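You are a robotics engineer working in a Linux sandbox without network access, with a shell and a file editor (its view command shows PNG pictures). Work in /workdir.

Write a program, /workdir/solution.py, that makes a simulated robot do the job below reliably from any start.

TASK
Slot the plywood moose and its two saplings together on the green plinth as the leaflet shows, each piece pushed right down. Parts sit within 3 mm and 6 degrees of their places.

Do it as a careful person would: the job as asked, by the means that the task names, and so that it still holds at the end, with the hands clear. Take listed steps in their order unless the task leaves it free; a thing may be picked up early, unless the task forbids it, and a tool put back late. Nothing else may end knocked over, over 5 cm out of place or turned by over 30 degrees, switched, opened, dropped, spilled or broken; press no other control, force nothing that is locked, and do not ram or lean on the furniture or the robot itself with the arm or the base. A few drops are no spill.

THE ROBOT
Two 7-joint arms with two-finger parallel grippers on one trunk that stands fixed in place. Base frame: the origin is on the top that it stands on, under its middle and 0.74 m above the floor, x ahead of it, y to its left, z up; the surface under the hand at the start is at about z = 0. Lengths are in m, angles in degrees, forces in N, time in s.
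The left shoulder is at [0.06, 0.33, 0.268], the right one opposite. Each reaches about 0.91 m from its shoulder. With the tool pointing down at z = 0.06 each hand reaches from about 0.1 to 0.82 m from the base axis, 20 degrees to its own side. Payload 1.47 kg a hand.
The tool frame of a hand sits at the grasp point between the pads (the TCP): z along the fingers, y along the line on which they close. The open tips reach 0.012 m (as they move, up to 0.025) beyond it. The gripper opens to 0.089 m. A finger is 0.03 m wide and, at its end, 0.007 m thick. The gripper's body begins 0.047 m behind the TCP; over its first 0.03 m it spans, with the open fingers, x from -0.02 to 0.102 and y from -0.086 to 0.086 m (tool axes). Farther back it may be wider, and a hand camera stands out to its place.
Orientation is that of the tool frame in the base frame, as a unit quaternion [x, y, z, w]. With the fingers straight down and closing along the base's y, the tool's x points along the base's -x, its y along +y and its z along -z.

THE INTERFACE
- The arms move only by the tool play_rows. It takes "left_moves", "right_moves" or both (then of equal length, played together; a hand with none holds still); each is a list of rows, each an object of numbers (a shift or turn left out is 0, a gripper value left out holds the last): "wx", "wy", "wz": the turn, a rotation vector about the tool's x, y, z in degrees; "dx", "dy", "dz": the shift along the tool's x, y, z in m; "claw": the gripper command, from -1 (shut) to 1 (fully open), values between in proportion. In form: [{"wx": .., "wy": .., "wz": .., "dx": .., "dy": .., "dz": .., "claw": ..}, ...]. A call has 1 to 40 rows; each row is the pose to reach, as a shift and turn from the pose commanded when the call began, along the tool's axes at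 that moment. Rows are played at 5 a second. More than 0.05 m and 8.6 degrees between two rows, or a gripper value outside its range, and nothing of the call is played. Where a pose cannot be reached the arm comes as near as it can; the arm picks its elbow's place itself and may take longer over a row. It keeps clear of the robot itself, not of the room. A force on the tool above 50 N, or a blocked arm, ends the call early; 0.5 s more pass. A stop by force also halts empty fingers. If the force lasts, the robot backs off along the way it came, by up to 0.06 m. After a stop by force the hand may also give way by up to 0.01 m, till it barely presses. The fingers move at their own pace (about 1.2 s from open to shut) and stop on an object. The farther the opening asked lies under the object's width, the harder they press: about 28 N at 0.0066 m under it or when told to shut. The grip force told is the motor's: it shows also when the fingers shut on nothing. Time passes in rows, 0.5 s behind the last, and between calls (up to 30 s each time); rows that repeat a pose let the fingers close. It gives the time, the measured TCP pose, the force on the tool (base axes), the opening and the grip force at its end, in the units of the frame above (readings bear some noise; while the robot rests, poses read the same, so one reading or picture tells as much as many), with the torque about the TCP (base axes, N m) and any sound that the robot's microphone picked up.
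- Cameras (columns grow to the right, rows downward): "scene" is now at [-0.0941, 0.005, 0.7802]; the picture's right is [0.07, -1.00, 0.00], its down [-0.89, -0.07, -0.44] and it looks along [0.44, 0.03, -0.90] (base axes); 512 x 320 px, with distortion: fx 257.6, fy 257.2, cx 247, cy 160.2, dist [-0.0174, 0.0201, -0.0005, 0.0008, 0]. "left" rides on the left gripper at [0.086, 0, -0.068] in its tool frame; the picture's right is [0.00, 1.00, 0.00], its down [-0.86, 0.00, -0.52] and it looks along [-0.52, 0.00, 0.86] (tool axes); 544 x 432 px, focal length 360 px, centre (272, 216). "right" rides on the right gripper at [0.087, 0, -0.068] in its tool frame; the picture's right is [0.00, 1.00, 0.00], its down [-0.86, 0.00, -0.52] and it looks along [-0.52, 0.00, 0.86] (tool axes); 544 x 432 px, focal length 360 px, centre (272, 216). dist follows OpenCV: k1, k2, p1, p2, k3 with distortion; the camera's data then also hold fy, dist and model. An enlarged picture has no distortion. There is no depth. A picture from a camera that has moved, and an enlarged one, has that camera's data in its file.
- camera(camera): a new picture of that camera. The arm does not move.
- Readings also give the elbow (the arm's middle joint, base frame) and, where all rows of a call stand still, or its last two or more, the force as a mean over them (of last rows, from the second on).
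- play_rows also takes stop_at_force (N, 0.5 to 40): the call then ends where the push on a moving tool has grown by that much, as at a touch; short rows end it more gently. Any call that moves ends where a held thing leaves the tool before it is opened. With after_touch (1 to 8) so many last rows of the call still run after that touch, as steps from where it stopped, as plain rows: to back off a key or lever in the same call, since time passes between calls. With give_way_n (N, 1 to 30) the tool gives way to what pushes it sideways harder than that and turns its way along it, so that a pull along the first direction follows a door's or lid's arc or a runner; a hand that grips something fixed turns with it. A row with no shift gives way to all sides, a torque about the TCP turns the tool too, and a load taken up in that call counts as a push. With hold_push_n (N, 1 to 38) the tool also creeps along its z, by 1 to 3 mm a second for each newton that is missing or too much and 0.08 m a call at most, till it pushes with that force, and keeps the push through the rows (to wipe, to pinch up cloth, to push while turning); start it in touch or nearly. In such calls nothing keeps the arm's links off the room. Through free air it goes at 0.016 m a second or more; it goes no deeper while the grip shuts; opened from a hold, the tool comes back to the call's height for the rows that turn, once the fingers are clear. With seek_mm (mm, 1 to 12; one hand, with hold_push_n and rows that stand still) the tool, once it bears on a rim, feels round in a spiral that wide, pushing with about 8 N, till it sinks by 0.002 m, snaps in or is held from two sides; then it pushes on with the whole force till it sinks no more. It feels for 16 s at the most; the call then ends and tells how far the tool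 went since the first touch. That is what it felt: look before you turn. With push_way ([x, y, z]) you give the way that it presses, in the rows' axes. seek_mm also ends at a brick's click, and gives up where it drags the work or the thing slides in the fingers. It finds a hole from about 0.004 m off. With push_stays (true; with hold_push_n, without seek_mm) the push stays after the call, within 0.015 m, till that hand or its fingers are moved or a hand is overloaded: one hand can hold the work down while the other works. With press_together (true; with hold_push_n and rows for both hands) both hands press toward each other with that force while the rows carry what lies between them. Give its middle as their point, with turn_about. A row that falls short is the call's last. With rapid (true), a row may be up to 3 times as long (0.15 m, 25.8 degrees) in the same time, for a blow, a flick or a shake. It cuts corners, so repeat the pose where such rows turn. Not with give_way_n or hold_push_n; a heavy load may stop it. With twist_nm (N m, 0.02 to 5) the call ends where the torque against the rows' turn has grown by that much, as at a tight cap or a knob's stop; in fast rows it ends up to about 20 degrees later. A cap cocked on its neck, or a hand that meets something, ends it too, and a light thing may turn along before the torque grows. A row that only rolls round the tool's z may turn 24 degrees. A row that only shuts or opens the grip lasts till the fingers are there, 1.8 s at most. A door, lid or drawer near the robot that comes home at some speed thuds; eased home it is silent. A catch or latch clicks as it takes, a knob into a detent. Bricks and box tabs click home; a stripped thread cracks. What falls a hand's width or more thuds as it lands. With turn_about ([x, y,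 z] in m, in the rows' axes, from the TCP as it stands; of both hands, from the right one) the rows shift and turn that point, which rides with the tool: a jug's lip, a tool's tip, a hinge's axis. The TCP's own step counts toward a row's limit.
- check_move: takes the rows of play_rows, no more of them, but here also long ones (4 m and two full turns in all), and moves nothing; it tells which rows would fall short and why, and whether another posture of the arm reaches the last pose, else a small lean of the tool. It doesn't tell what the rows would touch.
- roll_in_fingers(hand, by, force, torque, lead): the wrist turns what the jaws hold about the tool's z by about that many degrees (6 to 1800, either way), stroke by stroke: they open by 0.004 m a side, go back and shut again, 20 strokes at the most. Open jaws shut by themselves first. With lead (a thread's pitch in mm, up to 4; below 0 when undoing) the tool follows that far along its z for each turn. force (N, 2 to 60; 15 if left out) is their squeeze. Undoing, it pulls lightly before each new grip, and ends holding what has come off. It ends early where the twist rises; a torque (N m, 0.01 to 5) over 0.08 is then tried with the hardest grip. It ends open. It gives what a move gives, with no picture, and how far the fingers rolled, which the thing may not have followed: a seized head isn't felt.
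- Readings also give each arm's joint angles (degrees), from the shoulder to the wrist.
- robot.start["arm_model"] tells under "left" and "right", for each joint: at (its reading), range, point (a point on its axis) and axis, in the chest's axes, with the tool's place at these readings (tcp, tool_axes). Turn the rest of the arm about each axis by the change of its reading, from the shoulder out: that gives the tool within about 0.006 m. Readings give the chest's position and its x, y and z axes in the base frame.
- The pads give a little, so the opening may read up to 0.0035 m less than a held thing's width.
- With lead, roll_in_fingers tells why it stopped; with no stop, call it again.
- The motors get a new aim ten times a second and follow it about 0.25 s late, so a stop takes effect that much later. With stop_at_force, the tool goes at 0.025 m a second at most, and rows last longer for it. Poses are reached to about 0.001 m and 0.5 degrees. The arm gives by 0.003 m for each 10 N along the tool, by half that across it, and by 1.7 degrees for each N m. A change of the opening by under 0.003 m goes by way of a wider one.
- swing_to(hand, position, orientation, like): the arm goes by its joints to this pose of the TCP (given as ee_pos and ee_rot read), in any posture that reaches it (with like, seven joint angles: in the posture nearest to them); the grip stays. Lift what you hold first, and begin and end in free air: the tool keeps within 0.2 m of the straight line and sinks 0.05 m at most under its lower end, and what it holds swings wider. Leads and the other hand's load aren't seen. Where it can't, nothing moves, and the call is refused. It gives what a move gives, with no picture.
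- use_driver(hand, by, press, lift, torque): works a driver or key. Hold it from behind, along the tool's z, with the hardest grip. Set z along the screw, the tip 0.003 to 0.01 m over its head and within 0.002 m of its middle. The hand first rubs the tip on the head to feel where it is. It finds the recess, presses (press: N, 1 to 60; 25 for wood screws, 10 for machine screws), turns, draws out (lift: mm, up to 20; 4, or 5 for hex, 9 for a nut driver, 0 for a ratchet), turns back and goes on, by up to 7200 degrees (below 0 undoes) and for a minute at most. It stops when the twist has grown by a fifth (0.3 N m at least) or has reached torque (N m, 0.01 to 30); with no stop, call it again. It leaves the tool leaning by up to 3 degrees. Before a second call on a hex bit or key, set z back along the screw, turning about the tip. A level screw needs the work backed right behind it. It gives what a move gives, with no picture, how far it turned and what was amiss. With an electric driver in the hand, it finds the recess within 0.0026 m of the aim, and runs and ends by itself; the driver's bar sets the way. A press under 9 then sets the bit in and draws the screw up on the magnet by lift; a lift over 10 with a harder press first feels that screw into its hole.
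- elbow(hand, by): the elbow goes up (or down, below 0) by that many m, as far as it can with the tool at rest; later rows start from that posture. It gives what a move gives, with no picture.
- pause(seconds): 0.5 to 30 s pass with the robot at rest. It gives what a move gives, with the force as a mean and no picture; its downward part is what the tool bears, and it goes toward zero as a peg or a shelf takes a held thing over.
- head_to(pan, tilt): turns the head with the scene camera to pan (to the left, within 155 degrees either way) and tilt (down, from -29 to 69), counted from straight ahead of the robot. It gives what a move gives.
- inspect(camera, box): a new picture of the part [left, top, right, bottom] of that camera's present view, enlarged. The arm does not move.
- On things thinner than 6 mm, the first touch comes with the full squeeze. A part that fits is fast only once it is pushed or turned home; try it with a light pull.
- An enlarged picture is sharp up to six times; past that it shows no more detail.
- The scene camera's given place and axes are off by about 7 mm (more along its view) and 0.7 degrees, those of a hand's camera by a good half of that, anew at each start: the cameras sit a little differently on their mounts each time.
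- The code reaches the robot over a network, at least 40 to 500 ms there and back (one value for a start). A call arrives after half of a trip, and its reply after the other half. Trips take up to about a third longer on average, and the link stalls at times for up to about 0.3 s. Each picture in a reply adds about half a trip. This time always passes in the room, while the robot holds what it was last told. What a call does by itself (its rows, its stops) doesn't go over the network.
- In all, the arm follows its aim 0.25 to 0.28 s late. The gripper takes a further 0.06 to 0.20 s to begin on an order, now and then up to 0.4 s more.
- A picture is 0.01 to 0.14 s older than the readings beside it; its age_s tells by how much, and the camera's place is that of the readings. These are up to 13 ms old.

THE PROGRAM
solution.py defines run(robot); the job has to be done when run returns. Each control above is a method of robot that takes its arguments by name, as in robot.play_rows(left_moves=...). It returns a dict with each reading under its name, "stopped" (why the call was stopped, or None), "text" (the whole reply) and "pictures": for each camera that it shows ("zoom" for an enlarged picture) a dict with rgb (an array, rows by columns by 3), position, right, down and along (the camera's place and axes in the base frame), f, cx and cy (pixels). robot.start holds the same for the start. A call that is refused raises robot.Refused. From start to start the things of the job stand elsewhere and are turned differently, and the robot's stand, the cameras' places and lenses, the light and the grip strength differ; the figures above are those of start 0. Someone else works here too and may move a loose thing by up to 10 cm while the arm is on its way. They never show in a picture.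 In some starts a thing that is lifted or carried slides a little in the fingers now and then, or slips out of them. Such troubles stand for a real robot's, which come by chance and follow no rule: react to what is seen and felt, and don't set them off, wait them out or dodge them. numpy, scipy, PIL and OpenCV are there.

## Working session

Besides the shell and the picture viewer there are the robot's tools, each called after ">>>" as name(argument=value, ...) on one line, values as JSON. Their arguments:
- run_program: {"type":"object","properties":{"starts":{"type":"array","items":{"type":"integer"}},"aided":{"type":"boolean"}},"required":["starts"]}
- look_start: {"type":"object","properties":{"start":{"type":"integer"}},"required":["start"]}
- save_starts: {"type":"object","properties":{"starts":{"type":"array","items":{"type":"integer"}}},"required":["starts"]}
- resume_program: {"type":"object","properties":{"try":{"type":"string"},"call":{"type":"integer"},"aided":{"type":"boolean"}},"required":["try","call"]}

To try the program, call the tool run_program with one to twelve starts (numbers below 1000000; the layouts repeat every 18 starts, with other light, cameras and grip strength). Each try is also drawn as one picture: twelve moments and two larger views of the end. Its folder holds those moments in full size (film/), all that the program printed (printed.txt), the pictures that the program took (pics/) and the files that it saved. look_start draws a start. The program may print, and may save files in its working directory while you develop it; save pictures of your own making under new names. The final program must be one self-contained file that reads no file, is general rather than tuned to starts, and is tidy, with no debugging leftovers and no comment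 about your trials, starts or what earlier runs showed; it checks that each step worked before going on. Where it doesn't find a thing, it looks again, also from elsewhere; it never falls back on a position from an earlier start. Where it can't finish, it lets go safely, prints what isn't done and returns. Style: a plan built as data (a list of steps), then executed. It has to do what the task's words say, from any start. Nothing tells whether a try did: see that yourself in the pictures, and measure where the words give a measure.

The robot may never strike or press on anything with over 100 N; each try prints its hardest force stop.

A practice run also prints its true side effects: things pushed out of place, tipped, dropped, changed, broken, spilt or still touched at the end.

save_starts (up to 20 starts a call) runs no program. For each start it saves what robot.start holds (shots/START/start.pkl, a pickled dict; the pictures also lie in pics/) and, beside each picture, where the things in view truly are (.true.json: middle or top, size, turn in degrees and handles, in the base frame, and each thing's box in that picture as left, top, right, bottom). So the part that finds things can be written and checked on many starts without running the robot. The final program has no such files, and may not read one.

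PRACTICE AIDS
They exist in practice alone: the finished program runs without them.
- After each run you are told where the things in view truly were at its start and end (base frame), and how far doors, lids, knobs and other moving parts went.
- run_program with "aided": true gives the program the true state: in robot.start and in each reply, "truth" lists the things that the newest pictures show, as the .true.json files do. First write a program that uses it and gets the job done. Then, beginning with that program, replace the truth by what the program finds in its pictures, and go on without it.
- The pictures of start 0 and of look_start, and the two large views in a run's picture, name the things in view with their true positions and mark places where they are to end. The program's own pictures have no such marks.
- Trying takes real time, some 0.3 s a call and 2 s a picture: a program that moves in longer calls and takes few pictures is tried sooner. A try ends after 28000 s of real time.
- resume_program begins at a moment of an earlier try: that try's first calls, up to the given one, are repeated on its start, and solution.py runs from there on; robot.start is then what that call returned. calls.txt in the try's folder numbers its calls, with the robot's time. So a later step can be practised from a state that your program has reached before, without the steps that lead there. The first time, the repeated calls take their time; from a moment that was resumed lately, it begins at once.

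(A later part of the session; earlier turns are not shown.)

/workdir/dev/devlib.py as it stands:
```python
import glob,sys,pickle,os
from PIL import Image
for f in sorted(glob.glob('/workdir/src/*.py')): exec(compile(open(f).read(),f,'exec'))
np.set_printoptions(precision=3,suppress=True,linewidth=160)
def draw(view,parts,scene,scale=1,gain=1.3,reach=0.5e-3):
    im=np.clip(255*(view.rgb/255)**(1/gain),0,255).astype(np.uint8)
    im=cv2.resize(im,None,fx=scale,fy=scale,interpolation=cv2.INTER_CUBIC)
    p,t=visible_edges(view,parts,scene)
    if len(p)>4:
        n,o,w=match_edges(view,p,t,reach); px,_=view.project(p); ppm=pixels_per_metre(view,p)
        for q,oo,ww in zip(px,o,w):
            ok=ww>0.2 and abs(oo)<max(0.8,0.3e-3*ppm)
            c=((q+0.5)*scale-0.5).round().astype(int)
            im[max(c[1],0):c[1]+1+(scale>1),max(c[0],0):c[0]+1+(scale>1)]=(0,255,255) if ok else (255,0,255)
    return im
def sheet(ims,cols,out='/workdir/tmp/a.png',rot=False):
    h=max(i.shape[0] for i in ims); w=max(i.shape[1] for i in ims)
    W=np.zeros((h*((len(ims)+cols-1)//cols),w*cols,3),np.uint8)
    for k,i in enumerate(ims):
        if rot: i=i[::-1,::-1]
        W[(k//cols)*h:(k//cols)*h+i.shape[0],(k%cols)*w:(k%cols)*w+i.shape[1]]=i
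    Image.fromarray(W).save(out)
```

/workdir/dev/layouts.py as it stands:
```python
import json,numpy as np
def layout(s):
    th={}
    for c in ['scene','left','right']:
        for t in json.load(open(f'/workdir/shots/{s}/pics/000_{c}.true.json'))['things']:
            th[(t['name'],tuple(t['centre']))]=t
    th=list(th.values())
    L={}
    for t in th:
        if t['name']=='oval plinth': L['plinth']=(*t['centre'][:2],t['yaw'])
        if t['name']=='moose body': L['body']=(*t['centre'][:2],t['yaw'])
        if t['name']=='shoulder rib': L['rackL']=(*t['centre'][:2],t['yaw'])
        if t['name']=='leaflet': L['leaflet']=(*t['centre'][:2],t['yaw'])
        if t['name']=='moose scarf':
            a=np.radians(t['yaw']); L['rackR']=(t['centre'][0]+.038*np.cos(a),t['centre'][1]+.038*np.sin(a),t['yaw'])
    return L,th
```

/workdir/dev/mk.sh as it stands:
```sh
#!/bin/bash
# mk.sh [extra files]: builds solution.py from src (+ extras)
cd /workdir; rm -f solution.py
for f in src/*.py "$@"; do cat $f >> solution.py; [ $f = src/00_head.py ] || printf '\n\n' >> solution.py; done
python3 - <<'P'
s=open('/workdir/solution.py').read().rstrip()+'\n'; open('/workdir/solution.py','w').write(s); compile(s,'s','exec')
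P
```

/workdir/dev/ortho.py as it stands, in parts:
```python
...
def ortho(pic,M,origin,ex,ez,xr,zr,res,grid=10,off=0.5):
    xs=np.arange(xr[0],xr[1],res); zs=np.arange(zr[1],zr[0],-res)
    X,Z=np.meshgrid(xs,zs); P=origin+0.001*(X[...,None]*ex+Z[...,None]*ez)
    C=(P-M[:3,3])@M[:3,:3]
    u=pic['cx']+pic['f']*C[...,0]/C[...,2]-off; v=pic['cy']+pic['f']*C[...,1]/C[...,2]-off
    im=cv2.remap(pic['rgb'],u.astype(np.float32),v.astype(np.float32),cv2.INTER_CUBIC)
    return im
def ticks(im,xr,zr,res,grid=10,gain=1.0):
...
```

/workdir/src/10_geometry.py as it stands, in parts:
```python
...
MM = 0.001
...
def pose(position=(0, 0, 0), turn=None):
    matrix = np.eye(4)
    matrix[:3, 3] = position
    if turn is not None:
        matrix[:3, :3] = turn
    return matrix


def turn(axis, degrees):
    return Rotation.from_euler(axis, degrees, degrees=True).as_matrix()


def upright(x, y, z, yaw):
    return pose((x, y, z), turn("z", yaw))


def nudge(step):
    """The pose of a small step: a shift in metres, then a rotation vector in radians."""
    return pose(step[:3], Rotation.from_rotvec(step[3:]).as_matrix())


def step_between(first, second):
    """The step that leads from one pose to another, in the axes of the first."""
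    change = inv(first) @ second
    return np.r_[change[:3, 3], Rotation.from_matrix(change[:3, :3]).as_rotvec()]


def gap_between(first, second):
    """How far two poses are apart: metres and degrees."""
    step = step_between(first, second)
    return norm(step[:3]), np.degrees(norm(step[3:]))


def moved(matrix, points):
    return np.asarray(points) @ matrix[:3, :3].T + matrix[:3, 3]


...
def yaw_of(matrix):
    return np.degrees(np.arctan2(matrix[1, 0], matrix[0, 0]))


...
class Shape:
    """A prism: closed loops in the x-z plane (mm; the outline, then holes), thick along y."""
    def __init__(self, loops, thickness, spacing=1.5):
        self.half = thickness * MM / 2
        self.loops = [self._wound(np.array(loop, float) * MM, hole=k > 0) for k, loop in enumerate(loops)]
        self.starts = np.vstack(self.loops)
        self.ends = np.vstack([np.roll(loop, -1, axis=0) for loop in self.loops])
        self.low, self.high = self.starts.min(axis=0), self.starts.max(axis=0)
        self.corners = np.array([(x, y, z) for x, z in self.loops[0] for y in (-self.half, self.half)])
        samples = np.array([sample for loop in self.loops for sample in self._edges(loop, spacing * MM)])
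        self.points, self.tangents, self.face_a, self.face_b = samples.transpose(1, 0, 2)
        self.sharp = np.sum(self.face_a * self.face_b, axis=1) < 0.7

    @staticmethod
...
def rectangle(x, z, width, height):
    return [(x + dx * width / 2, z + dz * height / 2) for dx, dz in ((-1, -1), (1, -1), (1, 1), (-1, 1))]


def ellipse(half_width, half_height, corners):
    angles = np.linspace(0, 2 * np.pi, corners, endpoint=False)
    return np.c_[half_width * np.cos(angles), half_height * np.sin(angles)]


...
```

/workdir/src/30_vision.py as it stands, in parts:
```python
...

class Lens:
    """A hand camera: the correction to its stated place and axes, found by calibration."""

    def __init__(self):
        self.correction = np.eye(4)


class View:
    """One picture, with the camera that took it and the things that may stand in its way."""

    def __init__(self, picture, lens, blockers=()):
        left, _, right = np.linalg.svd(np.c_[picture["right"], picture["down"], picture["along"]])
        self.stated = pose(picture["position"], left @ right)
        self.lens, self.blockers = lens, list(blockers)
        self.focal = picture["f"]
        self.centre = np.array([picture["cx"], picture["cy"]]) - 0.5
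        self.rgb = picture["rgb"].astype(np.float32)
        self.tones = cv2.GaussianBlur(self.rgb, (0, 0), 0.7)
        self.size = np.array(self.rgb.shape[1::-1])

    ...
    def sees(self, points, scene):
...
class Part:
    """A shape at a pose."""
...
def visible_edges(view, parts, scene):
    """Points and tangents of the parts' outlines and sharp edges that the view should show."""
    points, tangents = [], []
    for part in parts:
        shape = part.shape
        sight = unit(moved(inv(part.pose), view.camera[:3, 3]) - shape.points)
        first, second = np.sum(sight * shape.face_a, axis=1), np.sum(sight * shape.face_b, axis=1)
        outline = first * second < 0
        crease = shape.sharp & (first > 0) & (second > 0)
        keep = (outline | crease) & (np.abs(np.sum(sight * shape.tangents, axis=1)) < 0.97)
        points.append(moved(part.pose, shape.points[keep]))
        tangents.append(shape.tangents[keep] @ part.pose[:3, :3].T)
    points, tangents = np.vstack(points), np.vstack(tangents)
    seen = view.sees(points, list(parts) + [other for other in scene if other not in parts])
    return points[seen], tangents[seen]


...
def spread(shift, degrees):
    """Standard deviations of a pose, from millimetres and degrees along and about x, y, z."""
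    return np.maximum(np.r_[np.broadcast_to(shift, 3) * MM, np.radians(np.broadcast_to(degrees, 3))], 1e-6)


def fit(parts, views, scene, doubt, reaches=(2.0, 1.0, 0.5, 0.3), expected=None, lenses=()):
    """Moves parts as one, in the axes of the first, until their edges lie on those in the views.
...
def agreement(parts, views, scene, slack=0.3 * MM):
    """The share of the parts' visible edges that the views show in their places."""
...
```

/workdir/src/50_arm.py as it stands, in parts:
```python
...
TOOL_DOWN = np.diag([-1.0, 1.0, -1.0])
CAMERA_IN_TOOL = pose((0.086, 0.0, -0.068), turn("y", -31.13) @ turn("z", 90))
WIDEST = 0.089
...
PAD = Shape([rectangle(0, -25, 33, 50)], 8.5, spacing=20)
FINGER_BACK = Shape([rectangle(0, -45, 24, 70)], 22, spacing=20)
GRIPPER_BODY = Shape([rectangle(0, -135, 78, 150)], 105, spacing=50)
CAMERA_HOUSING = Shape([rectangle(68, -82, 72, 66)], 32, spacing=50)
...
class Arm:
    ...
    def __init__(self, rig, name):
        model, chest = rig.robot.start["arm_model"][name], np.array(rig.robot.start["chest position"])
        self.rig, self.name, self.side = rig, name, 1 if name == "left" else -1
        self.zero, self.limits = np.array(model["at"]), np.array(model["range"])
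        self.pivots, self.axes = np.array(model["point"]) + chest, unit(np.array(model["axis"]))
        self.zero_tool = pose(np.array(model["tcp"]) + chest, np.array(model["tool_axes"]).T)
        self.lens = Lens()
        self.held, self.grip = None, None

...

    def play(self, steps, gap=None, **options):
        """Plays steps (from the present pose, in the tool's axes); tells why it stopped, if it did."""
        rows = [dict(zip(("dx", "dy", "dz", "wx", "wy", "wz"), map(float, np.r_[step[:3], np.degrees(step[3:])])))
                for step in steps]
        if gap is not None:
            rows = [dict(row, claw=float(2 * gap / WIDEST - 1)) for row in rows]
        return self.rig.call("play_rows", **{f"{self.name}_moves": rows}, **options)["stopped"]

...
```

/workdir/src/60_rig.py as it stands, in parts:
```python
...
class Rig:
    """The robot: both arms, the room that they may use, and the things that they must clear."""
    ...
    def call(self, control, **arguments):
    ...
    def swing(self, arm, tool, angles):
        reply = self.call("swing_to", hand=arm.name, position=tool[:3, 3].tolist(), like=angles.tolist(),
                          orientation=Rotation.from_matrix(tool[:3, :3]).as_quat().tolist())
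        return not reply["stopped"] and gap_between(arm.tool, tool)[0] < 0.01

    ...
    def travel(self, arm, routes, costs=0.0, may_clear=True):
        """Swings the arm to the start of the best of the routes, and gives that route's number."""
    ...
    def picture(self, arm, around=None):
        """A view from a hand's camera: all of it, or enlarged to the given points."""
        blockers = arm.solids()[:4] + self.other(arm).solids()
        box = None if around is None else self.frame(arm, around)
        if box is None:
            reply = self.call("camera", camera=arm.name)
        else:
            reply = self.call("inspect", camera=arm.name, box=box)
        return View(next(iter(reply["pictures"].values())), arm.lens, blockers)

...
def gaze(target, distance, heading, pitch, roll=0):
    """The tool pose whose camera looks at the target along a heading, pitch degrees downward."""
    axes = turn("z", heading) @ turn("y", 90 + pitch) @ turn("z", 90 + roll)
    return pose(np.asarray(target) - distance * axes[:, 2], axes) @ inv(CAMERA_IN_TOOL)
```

```bash
cd /workdir; python3 - <<'E'
import re
p='src/30_vision.py'; s=open(p).read()
s=s.replace('''    def __init__(self, picture, lens, blockers=()):
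        left, _, right = np.linalg.svd(np.c_[picture["right"], picture["down"], picture["along"]])
        self.stated = pose(picture["position"], left @ right)''','''    def __init__(self, picture, eye, lens, blockers=()):
        left, _, right = np.linalg.svd(np.c_[picture["right"], picture["down"], picture["along"]])
        self.stated = pose(eye, left @ right)''')
open(p,'w').write(s)
p='src/60_rig.py'; s=open(p).read()
s=s.replace('''        return View(next(iter(reply["pictures"].values())), arm.lens, blockers)''','''        return View(next(iter(reply["pictures"].values())), (arm.tool @ CAMERA_IN_TOOL)[:3, 3], arm.lens, blockers)''')
s=s.replace('''        return not reply["stopped"] and gap_between(arm.tool, tool)[0] < 0.01''','''        arrived = not reply["stopped"] and gap_between(arm.tool, tool)[0] < 0.01
        arm.aim = tool if arrived else arm.tool
        return arrived''')
open(p,'w').write(s)
p='src/50_arm.py'; s=open(p).read()
s=s.replace("pose((0.086, 0.0, -0.068), turn","pose((0.0865, 0.0, -0.0677), turn")
s=s.replace("self.held, self.grip = None, None","self.aim = self.tool\n        self.held, self.grip = None, None")
i=s.index("    def play(self")
s=s[:i]+'''    def play(self, goals, gap=None, **options):
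        """Plays tool poses as rows and keeps track of the commanded pose; tells why it stopped, if it did."""
        steps = [step_between(self.aim, goal) for goal in goals]
        rows = [dict(zip(("dx", "dy", "dz", "wx", "wy", "wz"), map(float, np.r_[step[:3], np.degrees(step[3:])])))
                for step in steps]
        if gap is not None:
            rows = [dict(row, claw=float(2 * gap / WIDEST - 1)) for row in rows]
        stopped = self.rig.call("play_rows", **{f"{self.name}_moves": rows}, **options)["stopped"]
        self.aim = self.tool if stopped or "hold_push_n" in options else goals[-1]
        return stopped

    def glide(self, goal, pace=0.03, rest=1, **options):
        """Moves the tool straight to the goal, by pace metres a row at most, and rests there for some rows."""
        step = step_between(self.aim, goal)
        count = int(np.clip(np.ceil(max(norm(step[:3]) / pace, np.degrees(norm(step[3:])) / 6)), 1, 40 - rest))
        return self.play([self.aim @ nudge(step * k / count) for k in range(1, count + 1)] + [goal] * rest, **options)

    def set_gap(self, gap):
        self.play([self.aim] * 2, gap=gap)
'''
open(p,'w').write(s)
E
cat > dev/dbg.py <<'E'

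# ---- dev helpers
import pickle, time
np.set_printoptions(precision=3, suppress=True, linewidth=160)
_n=[0]
def keep(view, name, **extra):
    _n[0]+=1
    pic=dict(position=view.stated[:3,3],right=view.stated[:3,0],down=view.stated[:3,1],along=view.stated[:3,2],f=view.focal,cx=view.centre[0]+.5,cy=view.centre[1]+.5,rgb=view.rgb.astype(np.uint8))
    pickle.dump(dict(pic=pic,corr=view.lens.correction,blockers=[b.pose for b in view.blockers],**extra),open(f'{name}.pkl','wb'))
def mmdeg(s): return np.r_[s[:3]*1000,np.degrees(s[3:])].round(2)
E
cat > dev/e3.py <<'E'
def run(robot):
    rig=Rig(robot); rig.width['left']=0.6; rig.width['right']=0.55; rig.front=0.45
    L,R=rig.arms['left'],rig.arms['right']
    th=robot.start['truth']
    if isinstance(th,dict): print(th.keys()); th=th['things']
    for t in th: print(t)
    get=lambda n:[t for t in th if t['name']==n]
    pl=get('oval plinth')[0]
    P=np.array([*pl['centre'][:2],0.022])
    PL=Shape([ellipse(118,58,32),rectangle(64,0,6.6,58.6),rectangle(-64,0,6.6,58.6),rectangle(16,43,24.6,6.6),rectangle(-16,-43,24.6,6.6)],22)
    plinth=Part('plinth',PL,upright(*P[:2],.011,pl['yaw'])@pose(turn=turn('x',-90)))
    pts=moved(plinth.pose,PL.corners)
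    views=[]
    for arm in (R,L):
        s=arm.side
        for i,(d,hd,pt) in enumerate([(0.3,180,85),(0.3,-s*90,55),(0.33,-s*140,50),(0.25,s*120,70),(0.3,-s*100,40)]):
            try: rig.travel(arm,[[gaze(P,d,hd,pt)]])
            except Trouble as e: print(arm.name,i,e); continue
            rig.call('pause',seconds=0.5)
            v=rig.picture(arm,pts); keep(v,f'c{arm.name[0]}{i}',tool=arm.tool); views.append(v)
    print(fit([plinth],views,[],spread((5,1,5),(0.1,3,0.1)),(6,4,2,1,.5,.3),lenses=[L.lens,R.lens]))
    print(plinth.pose,mmdeg(step_between(np.eye(4),L.lens.correction)),mmdeg(step_between(np.eye(4),R.lens.correction)))
    def look(arm,name,c,d,hs,ps,box):
        try: rig.travel(arm,[[gaze(c,dd,h,p)] for dd in (d,d+.05) for h in hs for p in ps],[k*0.3 for k in range(2*len(hs)*len(ps))])
        except Trouble as e: print(name,e); return
        rig.call('pause',seconds=0.5)
        keep(rig.picture(arm,c+np.array([(x,y,z) for x in (-box,box) for y in (-box,box) for z in (-box*.6,box*.6)])),name,tool=arm.tool)
    for t in get('slotted holder'):
        arm=L if t['centre'][1]>0.05 else R; n=arm.name[0]
        c=np.array([*t['centre'][:2],0.05]); a=t['yaw']; u=turn('z',a)[:,0]
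        look(arm,n+'top',c,0.3,[a+90,a-90],[85],0.09)
        look(arm,n+'side',c-[0,0,.02],0.28,[a+90,a-90],[30,40,50],0.08)
        for k in (-1,1):
            look(arm,n+f'end{k}',c+k*0.06*u,0.28,[a+90+90*k,a+90+90*k+20,a+90+90*k-20],[30,40,50],0.06)
            look(arm,n+f'mid{k}',c,0.3,[a+90+90*k,a+90+90*k+20,a+90+90*k-20],[45,55],0.06)
    t=get('narrow slotted holder')[0]; c=np.array([*t['centre'][:2],0.02]); a=t['yaw']
    look(R,'holder_top',c,0.3,[a,a+180],[85],0.06)
    look(R,'holder_side',c,0.28,[a+90,a+60],[40,50],0.06)
    look(L,'holder_end',c,0.28,[a,a+20],[40,50],0.06)
E
dev/mk.sh dev/dbg.py dev/e3.py; python3 -c "
import sys; sys.path.insert(0,'dev')
from layouts import layout
for s in range(18): print(s,{k:v for k,v in layout(s)[0].items()})" | sed 's/np.float64//g' | sed -E 's/([0-9]\.[0-9]{3})[0-9]+/\1/g'
```

```text
0 {'plinth': (0.202, 0.037, 75.0), 'rackL': (0.256, 0.294, -75.0), 'rackR': ((0.337), (-0.228), -68.0), 'body': (0.396, 0.039, -70.0), 'leaflet': (0.584, 0.017, -92.0)}
1 {'plinth': (0.267, 0.065, 88.0), 'rackL': (0.22, 0.347, -71.0), 'rackR': ((0.385), (-0.184), -83.0), 'body': (0.402, 0.169, -108.0), 'leaflet': (0.61, 0.031, -88.0)}
2 {'plinth': (0.178, 0.182, -171.0), 'rackL': (0.254, 0.472, -109.0), 'rackR': ((0.328), (-0.116), -108.0), 'body': (0.388, 0.214, -68.0), 'leaflet': (0.584, 0.193, -94.0)}
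3 {'plinth': (0.227, -0.009, 49.0), 'rackL': (0.206, 0.263, -100.0), 'rackR': ((0.305), (-0.285), -99.0), 'body': (0.427, -0.102, -78.0), 'leaflet': (0.576, -0.062, -90.0)}
4 {'plinth': (0.147, -0.115, 85.0), 'rackL': (0.302, 0.119, -79.0), 'rackR': ((0.328), (-0.389), -102.0), 'body': (0.342, -0.134, -106.0), 'leaflet': (0.541, -0.193, -85.0)}
5 {'plinth': (0.27, -0.008, -68.0), 'rackL': (0.224, 0.286, -120.0), 'rackR': ((0.270), (-0.321), -65.0), 'body': (0.418, -0.024, -92.0), 'leaflet': (0.585, -0.04, -90.0)}
6 {'plinth': (0.204, 0.091, -167.0), 'rackL': (0.233, 0.33, -127.0), 'rackR': ((0.246), (-0.171), -129.0), 'body': (0.422, 0.066, -105.0), 'leaflet': (0.589, 0.148, -91.0)}
7 {'plinth': (0.245, 0.27, -70.0), 'rackL': (0.2, 0.541, -128.0), 'rackR': ((0.379), (0.010), -70.0), 'body': (0.393, 0.262, -102.0), 'leaflet': (0.586, 0.307, -91.0)}
8 {'plinth': (0.29, 0.011, -94.0), 'rackL': (0.327, 0.257, -82.0), 'rackR': ((0.274), (-0.286), -94.0), 'body': (0.421, 0.059, -90.0), 'leaflet': (0.581, 0.029, -94.0)}
9 {'plinth': (0.266, -0.129, -91.0), 'rackL': (0.315, 0.109, -69.0), 'rackR': ((0.364), (-0.368), -103.0), 'body': (0.446, -0.036, -97.0), 'leaflet': (0.607, -0.18, -91.0)}
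10 {'plinth': (0.219, 0.015, 128.0), 'rackL': (0.403, 0.262, -112.0), 'rackR': ((0.289), (-0.310), -79.0), 'body': (0.438, -0.013, -75.0), 'leaflet': (0.604, 0.05, -89.0)}
11 {'plinth': (0.253, 0.181, -92.0), 'rackL': (0.264, 0.484, -76.0), 'rackR': ((0.180), (-0.081), -87.0), 'body': (0.395, 0.103, -100.0), 'leaflet': (0.589, 0.304, -84.0)}
12 {'plinth': (0.254, 0.077, -54.0), 'rackL': (0.3, 0.338, -70.0), 'rackR': ((0.268), (-0.206), -129.0), 'body': (0.424, 0.088, -89.0), 'leaflet': (0.59, 0.007, -94.0)}
13 {'plinth': (0.272, -0.045, -117.0), 'rackL': (0.217, 0.217, -65.0), 'rackR': ((0.324), (-0.341), -117.0), 'body': (0.437, -0.089, -100.0), 'leaflet': (0.601, -0.072, -91.0)}
14 {'plinth': (0.28, 0.023, -74.0), 'rackL': (0.34, 0.344, -124.0), 'rackR': ((0.395), (-0.248), -102.0), 'body': (0.416, 0.08, -90.0), 'leaflet': (0.582, 0.034, -92.0)}
15 {'plinth': (0.21, -0.065, -104.0), 'rackL': (0.279, 0.23, -103.0), 'rackR': ((0.319), (-0.330), -89.0), 'body': (0.371, -0.039, -87.0), 'leaflet': (0.528, -0.105, -92.0)}
16 {'plinth': (0.231, -0.025, -29.0), 'rackL': (0.318, 0.203, -115.0), 'rackR': ((0.355), (-0.332), -121.0), 'body': (0.421, -0.061, -92.0), 'leaflet': (0.572, -0.021, -91.0)}
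17 {'plinth': (0.198, 0.002, -24.0), 'rackL': (0.275, 0.242, -78.0), 'rackR': ((0.379), (-0.306), -77.0), 'body': (0.399, -0.034, -88.0), 'leaflet': (0.589, -0.023, -94.0)}
```

>>> run_program(starts=[14], aided=true)

```text
start 14: the program ran to its end; ended at 116 s after 77 calls; force stops 0; side effects: none; picture: runs/009_start14/film.png
truly, at the start (base frame, m): oval plinth middle [0.28, 0.023, 0.011], turned -74.0 degrees; leg piece middle [0.38, 0.404, 0.064], turned -124.0 degrees; leg piece middle [0.316, 0.31, 0.064], turned -124.0 degrees; belly rib middle [0.361, 0.376, 0.046], turned -124.0 degrees; belly rib middle [0.297, 0.281, 0.046], turned -124.0 degrees; shoulder rib middle [0.34, 0.344, 0.055], turned -124.0 degrees; moose scarf middle [0.403, -0.211, 0.043], turned -102.0 degrees; antler piece middle [0.38, -0.323, 0.056], turned -102.0 degrees; moose muzzle middle [0.387, -0.286, 0.038], turned -102.0 degrees; fir sapling middle [0.41, -0.174, 0.044], turned -102.0 degrees; fir sapling middle [0.395, -0.248, 0.044], turned -102.0 degrees; moose body middle [0.416, 0.08, 0.055], turned -90.0 degrees; slotted holder middle [0.395, -0.248, 0.013], turned -102.0 degrees; leaflet middle [0.582, 0.034, 0.133], turned -92.0 degrees; narrow slotted holder middle [0.416, 0.107, 0.013], turned -90.0 degrees; slotted holder middle [0.34, 0.344, 0.013], turned -124.0 degrees
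truly, at the end (base frame, m): oval plinth middle [0.28, 0.023, 0.011], turned -74.0 degrees; leg piece middle [0.38, 0.404, 0.064], turned -124.0 degrees; leg piece middle [0.316, 0.31, 0.064], turned -124.0 degrees; belly rib middle [0.361, 0.376, 0.046], turned -124.0 degrees; belly rib middle [0.297, 0.281, 0.046], turned -124.0 degrees; shoulder rib middle [0.34, 0.344, 0.055], turned -124.0 degrees; moose scarf middle [0.403, -0.211, 0.043], turned -102.0 degrees; antler piece middle [0.38, -0.323, 0.056], turned -102.0 degrees; moose muzzle middle [0.387, -0.286, 0.038], turned -102.0 degrees; fir sapling middle [0.41, -0.174, 0.044], turned -102.0 degrees; fir sapling middle [0.395, -0.248, 0.044], turned -102.0 degrees; moose body middle [0.416, 0.08, 0.055], turned -90.0 degrees; narrow slotted holder middle [0.416, 0.107, 0.013], turned -90.0 degrees; slotted holder middle [0.34, 0.344, 0.013], turned -124.0 degrees; leaflet middle [0.582, 0.034, 0.133], turned -92.0 degrees; slotted holder middle [0.395, -0.248, 0.013], turned -102.0 degrees
': 'oval plinth', 'centre': [0.28, 0.023, 0.011], 'size': [0.236, 0.116, 0.022], 'yaw': -74.0, 'tilt': 0, 'foot_top_z': [0.0, 0.022]}
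{'name': 'leg piece', 'centre': [0.38, 0.404, 0.064], 'size': [0.006, 0.058, 0.104], 'yaw': -124.0, 'tilt': 5, 'foot_top_z': [0.012, 0.116]}
{'name': 'leg piece', 'centre': [0.316, 0.31, 0.064], 'size': [0.006, 0.058, 0.104], 'yaw': -124.0, 'tilt': 5, 'foot_top_z': [0.012, 0.116]}
{'name': 'belly rib', 'centre': [0.361, 0.376, 0.046], 'size': [0.006, 0.054, 0.068], 'yaw': -124.0, 'tilt': 0, 'foot_top_z': [0.012, 0.08]}
{'name': 'belly rib', 'centre': [0.297, 0.281, 0.046], 'size': [0.006, 0.054, 0.068], 'yaw': -124.0, 'tilt': 0, 'foot_top_z': [0.012, 0.08]}
{'name': 'shoulder rib', 'centre': [0.34, 0.344, 0.055], 'size': [0.006, 0.072, 0.086], 'yaw': -124.0, 'tilt': 0, 'foot_top_z': [0.012, 0.098]}
{'name': 'moose scarf', 'centre': [0.403, -0.211, 0.043], 'size': [0.006, 0.046, 0.062], 'yaw': -102.0, 'tilt': 0, 'foot_top_z': [0.012, 0.074]}
{'name': 'antler piece', 'centre': [0.38, -0.323, 0.056], 'size': [0.006, 0.156, 0.088], 'yaw': -102.0, 'tilt': 0, 'foot_top_z': [0.012, 0.1]}
{'name': 'moose muzzle', 'centre': [0.387, -0.286, 0.038], 'size': [0.006, 0.036, 0.052], 'yaw': -102.0, 'tilt': 0, 'foot_top_z': [0.012, 0.064]}
{'name': 'fir sapling', 'centre': [0.41, -0.174, 0.044], 'size': [0.006, 0.042, 0.063], 'yaw': -102.0, 'tilt': 0, 'foot_top_z': [0.012, 0.075]}
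{'name': 'fir sapling', 'centre': [0.395, -0.248, 0.044], 'size': [0.006, 0.042, 0.063], 'yaw': -102.0, 'tilt': 0, 'foot_top_z': [0.012, 0.075]}
{'name': 'moose body', 'centre': [0.416, 0.08, 0.055], 'size': [0.271, 0.006, 0.086], 'yaw': -90.0, 'tilt': 0, 'foot_top_z': [0.012, 0.098]}
{'name': 'slotted holder', 'centre': [0.395, -0.248, 0.013], 'size': [0.19, 0.074, 0.026], 'yaw': -102.0, 'tilt': 0, 'foot_top_z': [0.0, 0.026]}
{'name': 'leaflet', 'centre': [0.582, 0.034, 0.133], 'size': [0.42, 0.193, 0.265], 'yaw': -92.0, 'tilt': 0, 'foot_top_z': [0.0, 0.265]}
{'name': 'narrow slotted holder', 'centre': [0.416, 0.107, 0.013], 'size': [0.116, 0.06, 0.026], 'yaw': -90.0, 'tilt': 0, 'foot_top_z': [0.0, 0.026]}
{'name': 'slotted holder', 'centre': [0.34, 0.344, 0.013], 'size': [0.19, 0.074, 0.026], 'yaw': -124.0, 'tilt': 0, 'foot_top_z': [0.0, 0.026]}
0.5066358212589797
[[ 0.283  0.     0.959  0.28 ]
 [-0.959 -0.002  0.283  0.023]
 [ 0.002 -1.    -0.     0.011]
 [ 0.     0.     0.     1.   ]] [ 3.29  0.81 -2.86  0.41  0.02 -0.16] [ 3.97  0.83 -0.2   0.94 -0.83 -0.92]
```

```bash
cd /workdir; cat >> dev/devlib.py <<'E'
def load(path,lens=None):
    d=pickle.load(open(path,'rb'))
    if lens is None:
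        lens=Lens(); lens.correction=d.get('corr',np.eye(4))
    v=View(d['pic'],d['pic']['position'],lens); v.d=d
    shapes=[PAD,PAD,FINGER_BACK,FINGER_BACK]+[PAD,PAD,FINGER_BACK,FINGER_BACK,GRIPPER_BODY,CAMERA_HOUSING]
    if len(d['blockers'])==10: v.blockers=[Part('hand',s,p) for s,p in zip(shapes,d['blockers'])]
    return v
def bright(v,g=1.3): return np.clip(255*(v.rgb/255)**(1/g),0,255).astype(np.uint8)
E
ls runs/009_start14; cat > tmp/t.py <<'E'
import sys; sys.path.insert(0,'dev')
from devlib import *
names=['ltop','lside','lend-1','lend1','rtop','rside','rend-1','rend1','holder_top','holder_side','holder_end','rmid1']
sheet([bright(load(f'runs/009_start14/{n}.pkl')) for n in names],4,rot=True)
E
python3 tmp/t.py
```

```text
calls.txt
cl0.pkl
cl1.pkl
cl2.pkl
cl3.pkl
cl4.pkl
cr0.pkl
cr1.pkl
cr2.pkl
cr3.pkl
cr4.pkl
film
film.png
holder_end.pkl
holder_side.pkl
holder_top.pkl
lend-1.pkl
lend1.pkl
lmid-1.pkl
lmid1.pkl
lside.pkl
ltop.pkl
pics
printed.txt
rend-1.pkl
rend1.pkl
rmid-1.pkl
rmid1.pkl
rside.pkl
rtop.pkl
solution.py
```

View /workdir/tmp/a.png

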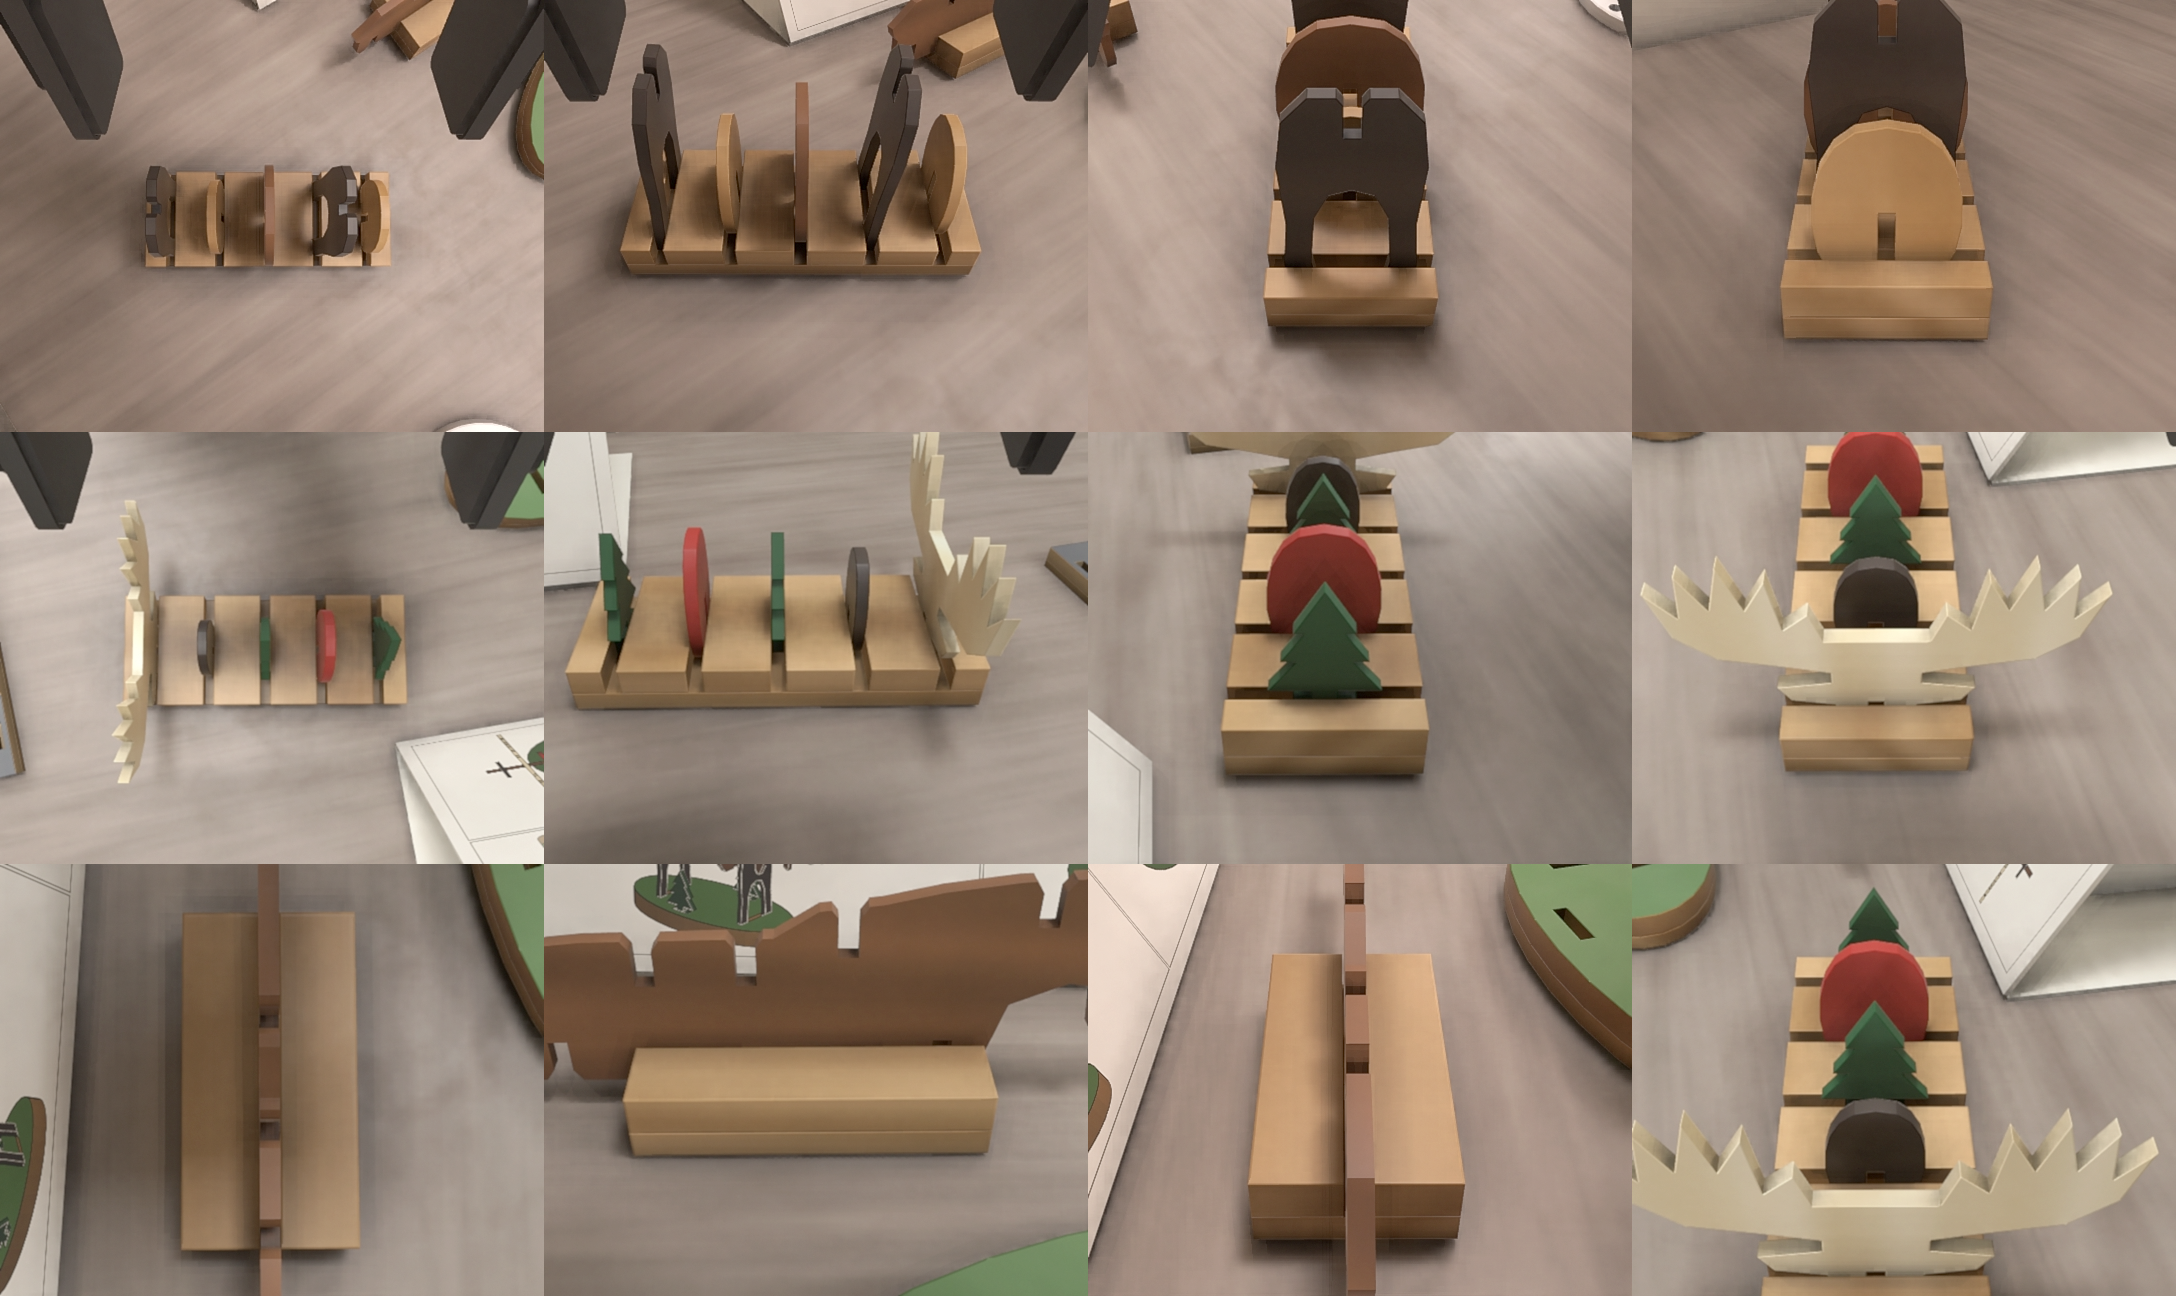

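```bash
cd /workdir; cat > tmp/t.py <<'E'
import sys; sys.path.insert(0,'dev')
from devlib import *
def mmdeg(s): return np.r_[s[:3]*1000,np.degrees(s[3:])].round(2)
PL=Shape([ellipse(118,58,32),rectangle(64,0,6.6,58.6),rectangle(-64,0,6.6,58.6),rectangle(16,43,24.6,6.6),rectangle(-16,-43,24.6,6.6)],22)
plinth=Part('plinth',PL,upright(.28,.023,.011,-74)@pose(turn=turn('x',-90)))
lens={c:Lens() for c in 'lr'}
views=[load(f'runs/009_start14/c{c}{i}.pkl',lens[c]) for c in 'lr' for i in range(5)]
for r in [(6,4,2,1,.5,.3),(3,2,1,.5,.3),(3,2,1,.5,.3)]:
    print(fit([plinth],views,[],spread((5,1,5),(0.1,3,0.1)),r,lenses=list(lens.values())),[mmdeg(step_between(np.eye(4),l.correction)) for l in lens.values()])
print([round(agreement([plinth],[v],[]),2) for v in views])
sheet([draw(v,[plinth],[]) for v in views[2:4]+views[5:9]],3)
E
python3 tmp/t.py
```

```text
0.5065885797950219 [array([ 3.28,  0.81, -2.86,  0.41,  0.02, -0.16]), array([ 3.92,  0.97, -0.36,  0.97, -0.82, -0.94])]
0.5298991354466859 [array([ 2.96,  0.49, -2.72,  0.36,  0.09, -0.19]), array([ 0.38, -2.6 , -1.76,  0.49, -0.25, -0.63])]
0.7426302490675009 [array([ 4.14,  1.64, -3.22,  0.54, -0.17,  0.04]), array([ 0.24, -7.69, -5.74, -0.19, -0.25,  0.02])]
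[0.73, 0.91, 0.71, 0.69, 0.67, 0.58, 0.82, 0.72, 0.85, 0.73]
```

View /workdir/tmp/a.png

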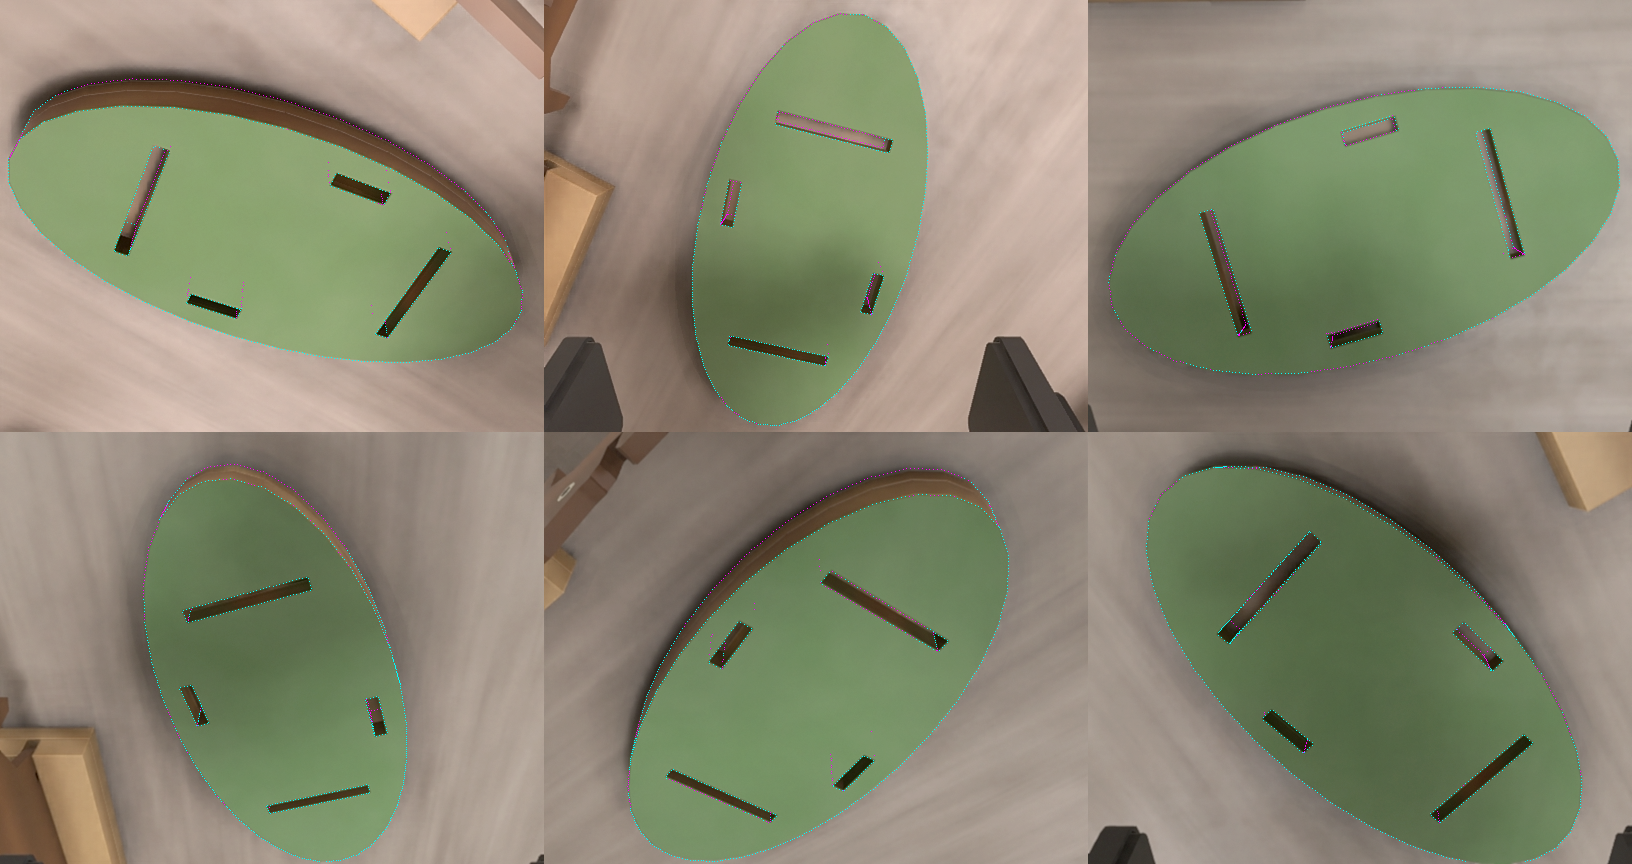

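```bash
cd /workdir; python3 - <<'E'
p='src/10_geometry.py'; s=open(p).read()
s=s.replace('''        self.points, self.tangents, self.face_a, self.face_b = samples.transpose(1, 0, 2)
''','''        self.points, self.tangents, self.face_a, self.face_b = samples.transpose(1, 0, 2)
        self.points = self.points + 0.003 * MM * (self.face_a + self.face_b)
''')
open(p,'w').write(s)
p='src/30_vision.py'; s=open(p).read()
s=s.replace('''    seen = view.sees(points, list(parts) + [other for other in scene if other not in parts])
''','''    seen = points[:, 2] > SHADOW_HEIGHT
    seen[seen] = view.sees(points[seen], list(parts) + [other for other in scene if other not in parts])
''')
s=s.replace('''

class Lens:''','''
SHADOW_HEIGHT = 4 * MM


class Lens:''',1)
open(p,'w').write(s)
E
cat > tmp/t.py <<'E'
import sys,time; sys.path.insert(0,'dev')
from devlib import *
def mmdeg(s): return np.r_[s[:3]*1000,np.degrees(s[3:])].round(2)
PL=Shape([ellipse(118,58,32),rectangle(64,0,6.6,58.6),rectangle(-64,0,6.6,58.6),rectangle(16,43,24.6,6.6),rectangle(-16,-43,24.6,6.6)],22)
rng=np.random.default_rng(0)
for trial in range(4):
  plinth=Part('plinth',PL,upright(.28+rng.normal()*.003,.023+rng.normal()*.003,.011,-74+rng.normal())@pose(turn=turn('x',-90)))
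  lens={c:Lens() for c in 'lr'}
  views=[load(f'runs/009_start14/c{c}{i}.pkl',lens[c]) for c in 'lr' for i in range(5)]
  t=time.time()
  for r in [(12,9,6,4,2,1,.5,.3),(3,2,1,.5,.3)]:
    print(fit([plinth],views,[],spread((8,1,8),(0.1,3,0.1)),r,lenses=list(lens.values())),[mmdeg(step_between(np.eye(4),l.correction)) for l in lens.values()],plinth.pose[:3,3]*1000,yaw_of(plinth.pose),time.time()-t)
print([round(agreement([plinth],[v],[]),2) for v in views])
for v in views:
    q=Part('p',PL,plinth.pose.copy()); fit([q],[v],[],spread((3,.01,3),(0.01,3,0.01)),(1,.5,.3)); print(mmdeg(step_between(plinth.pose,q.pose))[[0,2,4]])
pickle.dump({c:lens[c].correction for c in 'lr'},open('tmp/cal14.pkl','wb'))
E
python3 tmp/t.py
```

```text
0.8201901975128018 [array([ 3.99,  1.52, -2.92,  0.53, -0.13, -0.1 ]), array([-0.73, -8.3 , -5.58, -0.27, -0.09, -0.06])] [280.102  22.734  10.617] -73.66532240889642 2.5853631496429443
0.8189264297206377 [array([ 3.98,  1.52, -2.9 ,  0.53, -0.13, -0.09]), array([-0.64, -8.25, -5.55, -0.26, -0.1 , -0.06])] [280.105  22.734  10.609] -73.67381107199469 3.5340890884399414
0.82033650329188 [array([ 3.99,  1.52, -2.93,  0.53, -0.13, -0.1 ]), array([-0.73, -8.3 , -5.58, -0.27, -0.09, -0.06])] [280.102  22.734  10.618] -73.66595026681932 2.354867458343506
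0.8186339037589586 [array([ 3.98,  1.52, -2.9 ,  0.53, -0.13, -0.09]), array([-0.64, -8.25, -5.55, -0.26, -0.1 , -0.06])] [280.105  22.735  10.609] -73.67413527956954 3.244398832321167
0.819751280175567 [array([ 3.99,  1.52, -2.93,  0.53, -0.13, -0.1 ]), array([-0.73, -8.3 , -5.58, -0.27, -0.09, -0.06])] [280.102  22.734  10.618] -73.66705731328659 2.4032227993011475
0.8190726927014772 [array([ 3.98,  1.52, -2.9 ,  0.53, -0.13, -0.09]), array([-0.64, -8.25, -5.55, -0.26, -0.1 , -0.06])] [280.105  22.734  10.609] -73.67401017476702 3.41469669342041
0.8198975859546452 [array([ 3.99,  1.52, -2.93,  0.53, -0.13, -0.1 ]), array([-0.73, -8.3 , -5.58, -0.27, -0.09, -0.06])] [280.102  22.734  10.618] -73.666076774142 2.4101226329803467
0.8186339037589586 [array([ 3.98,  1.52, -2.9 ,  0.53, -0.13, -0.09]), array([-0.64, -8.25, -5.55, -0.26, -0.1 , -0.06])] [280.105  22.735  10.609] -73.67406511832777 3.0553793907165527
[0.81, 0.92, 0.93, 0.82, 0.75, 0.74, 0.87, 0.87, 0.65, 0.82]
[-0.1   0.02 -0.01]
[ 0.03 -0.05  0.03]
[ 0.04  0.12 -0.05]
[ 0.09  0.01 -0.04]
[ 0.34  0.04 -0.01]
[-0.07 -0.27 -0.06]
[-0.07  0.09 -0.09]
[0.11 0.06 0.08]
[-0.43  0.05 -0.03]
[-0.26 -0.1   0.03]
```

```bash
cd /workdir; cat > tmp/t.py <<'E'
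import sys,time; sys.path.insert(0,'dev')
from devlib import *
from ortho import *
def mmdeg(s): return np.r_[s[:3]*1000,np.degrees(s[3:])].round(2)
cal=pickle.load(open('tmp/cal14.pkl','rb'))
lens={c:Lens() for c in 'lr'}
for c in 'lr': lens[c].correction=cal[c]
def comb(length,slots,w=7.2):
    top=[p for s in slots for p in ((s-w/2,26),(s-w/2,12),(s+w/2,12),(s+w/2,26))]
    return [(-length/2,0),(-length/2,26)]+top+[(length/2,26),(length/2,0)]
RK=Shape([comb(190,(-76,-38,0,38,76))],74)
racks={'l':Part('r',RK,upright(.34,.344,0,-124)),'r':Part('r',RK,upright(.395,-.248,0,-102))}
V={}
for c in 'lr':
    V[c]={n:load(f'runs/009_start14/{c}{n}.pkl',lens[c]) for n in ['top','side','end-1','end1','mid-1','mid1']}
    print(fit([racks[c]],list(V[c].values()),[],spread((3,3,.5),(.05,.05,2)),(2,1,.5,.3)),racks[c].pose[:3,3]*1000,yaw_of(racks[c].pose))
ims=[]
for c,n,u,lean,xr,zr in [('l','end-1',-76,5,(-40,40),(60,110)),('l','end1',76,0,(-40,40),(25,75)),('l','end-1',0,0,(-40,40),(45,95)),('r','end-1',-76,0,(-40,40),(18,68)),('r','end-1',-38,0,(-40,40),(18,68)),('r','mid1',38,0,(-40,40),(8,58))]:
    v=V[c][n]; T=racks[c].pose@pose((u*MM,0,.012),turn('y',lean)@turn('z',90))
    s=np.sign((inv(T)@v.camera)[1,3])
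    im=ortho(v.d['pic'],v.camera,moved(T,[0,s*.003,0]),T[:3,0],T[:3,2],xr,zr,0.1)
    ims.append(ticks(im,xr,zr,0.1,gain=1.6))
sheet(ims,2)
E
python3 tmp/t.py
```

```text
0.42985389896145043 [339.666 344.022  -0.585] -123.96837027901505
0.5547078203572048 [ 394.856 -248.587   -0.362] -101.53647154639607
```

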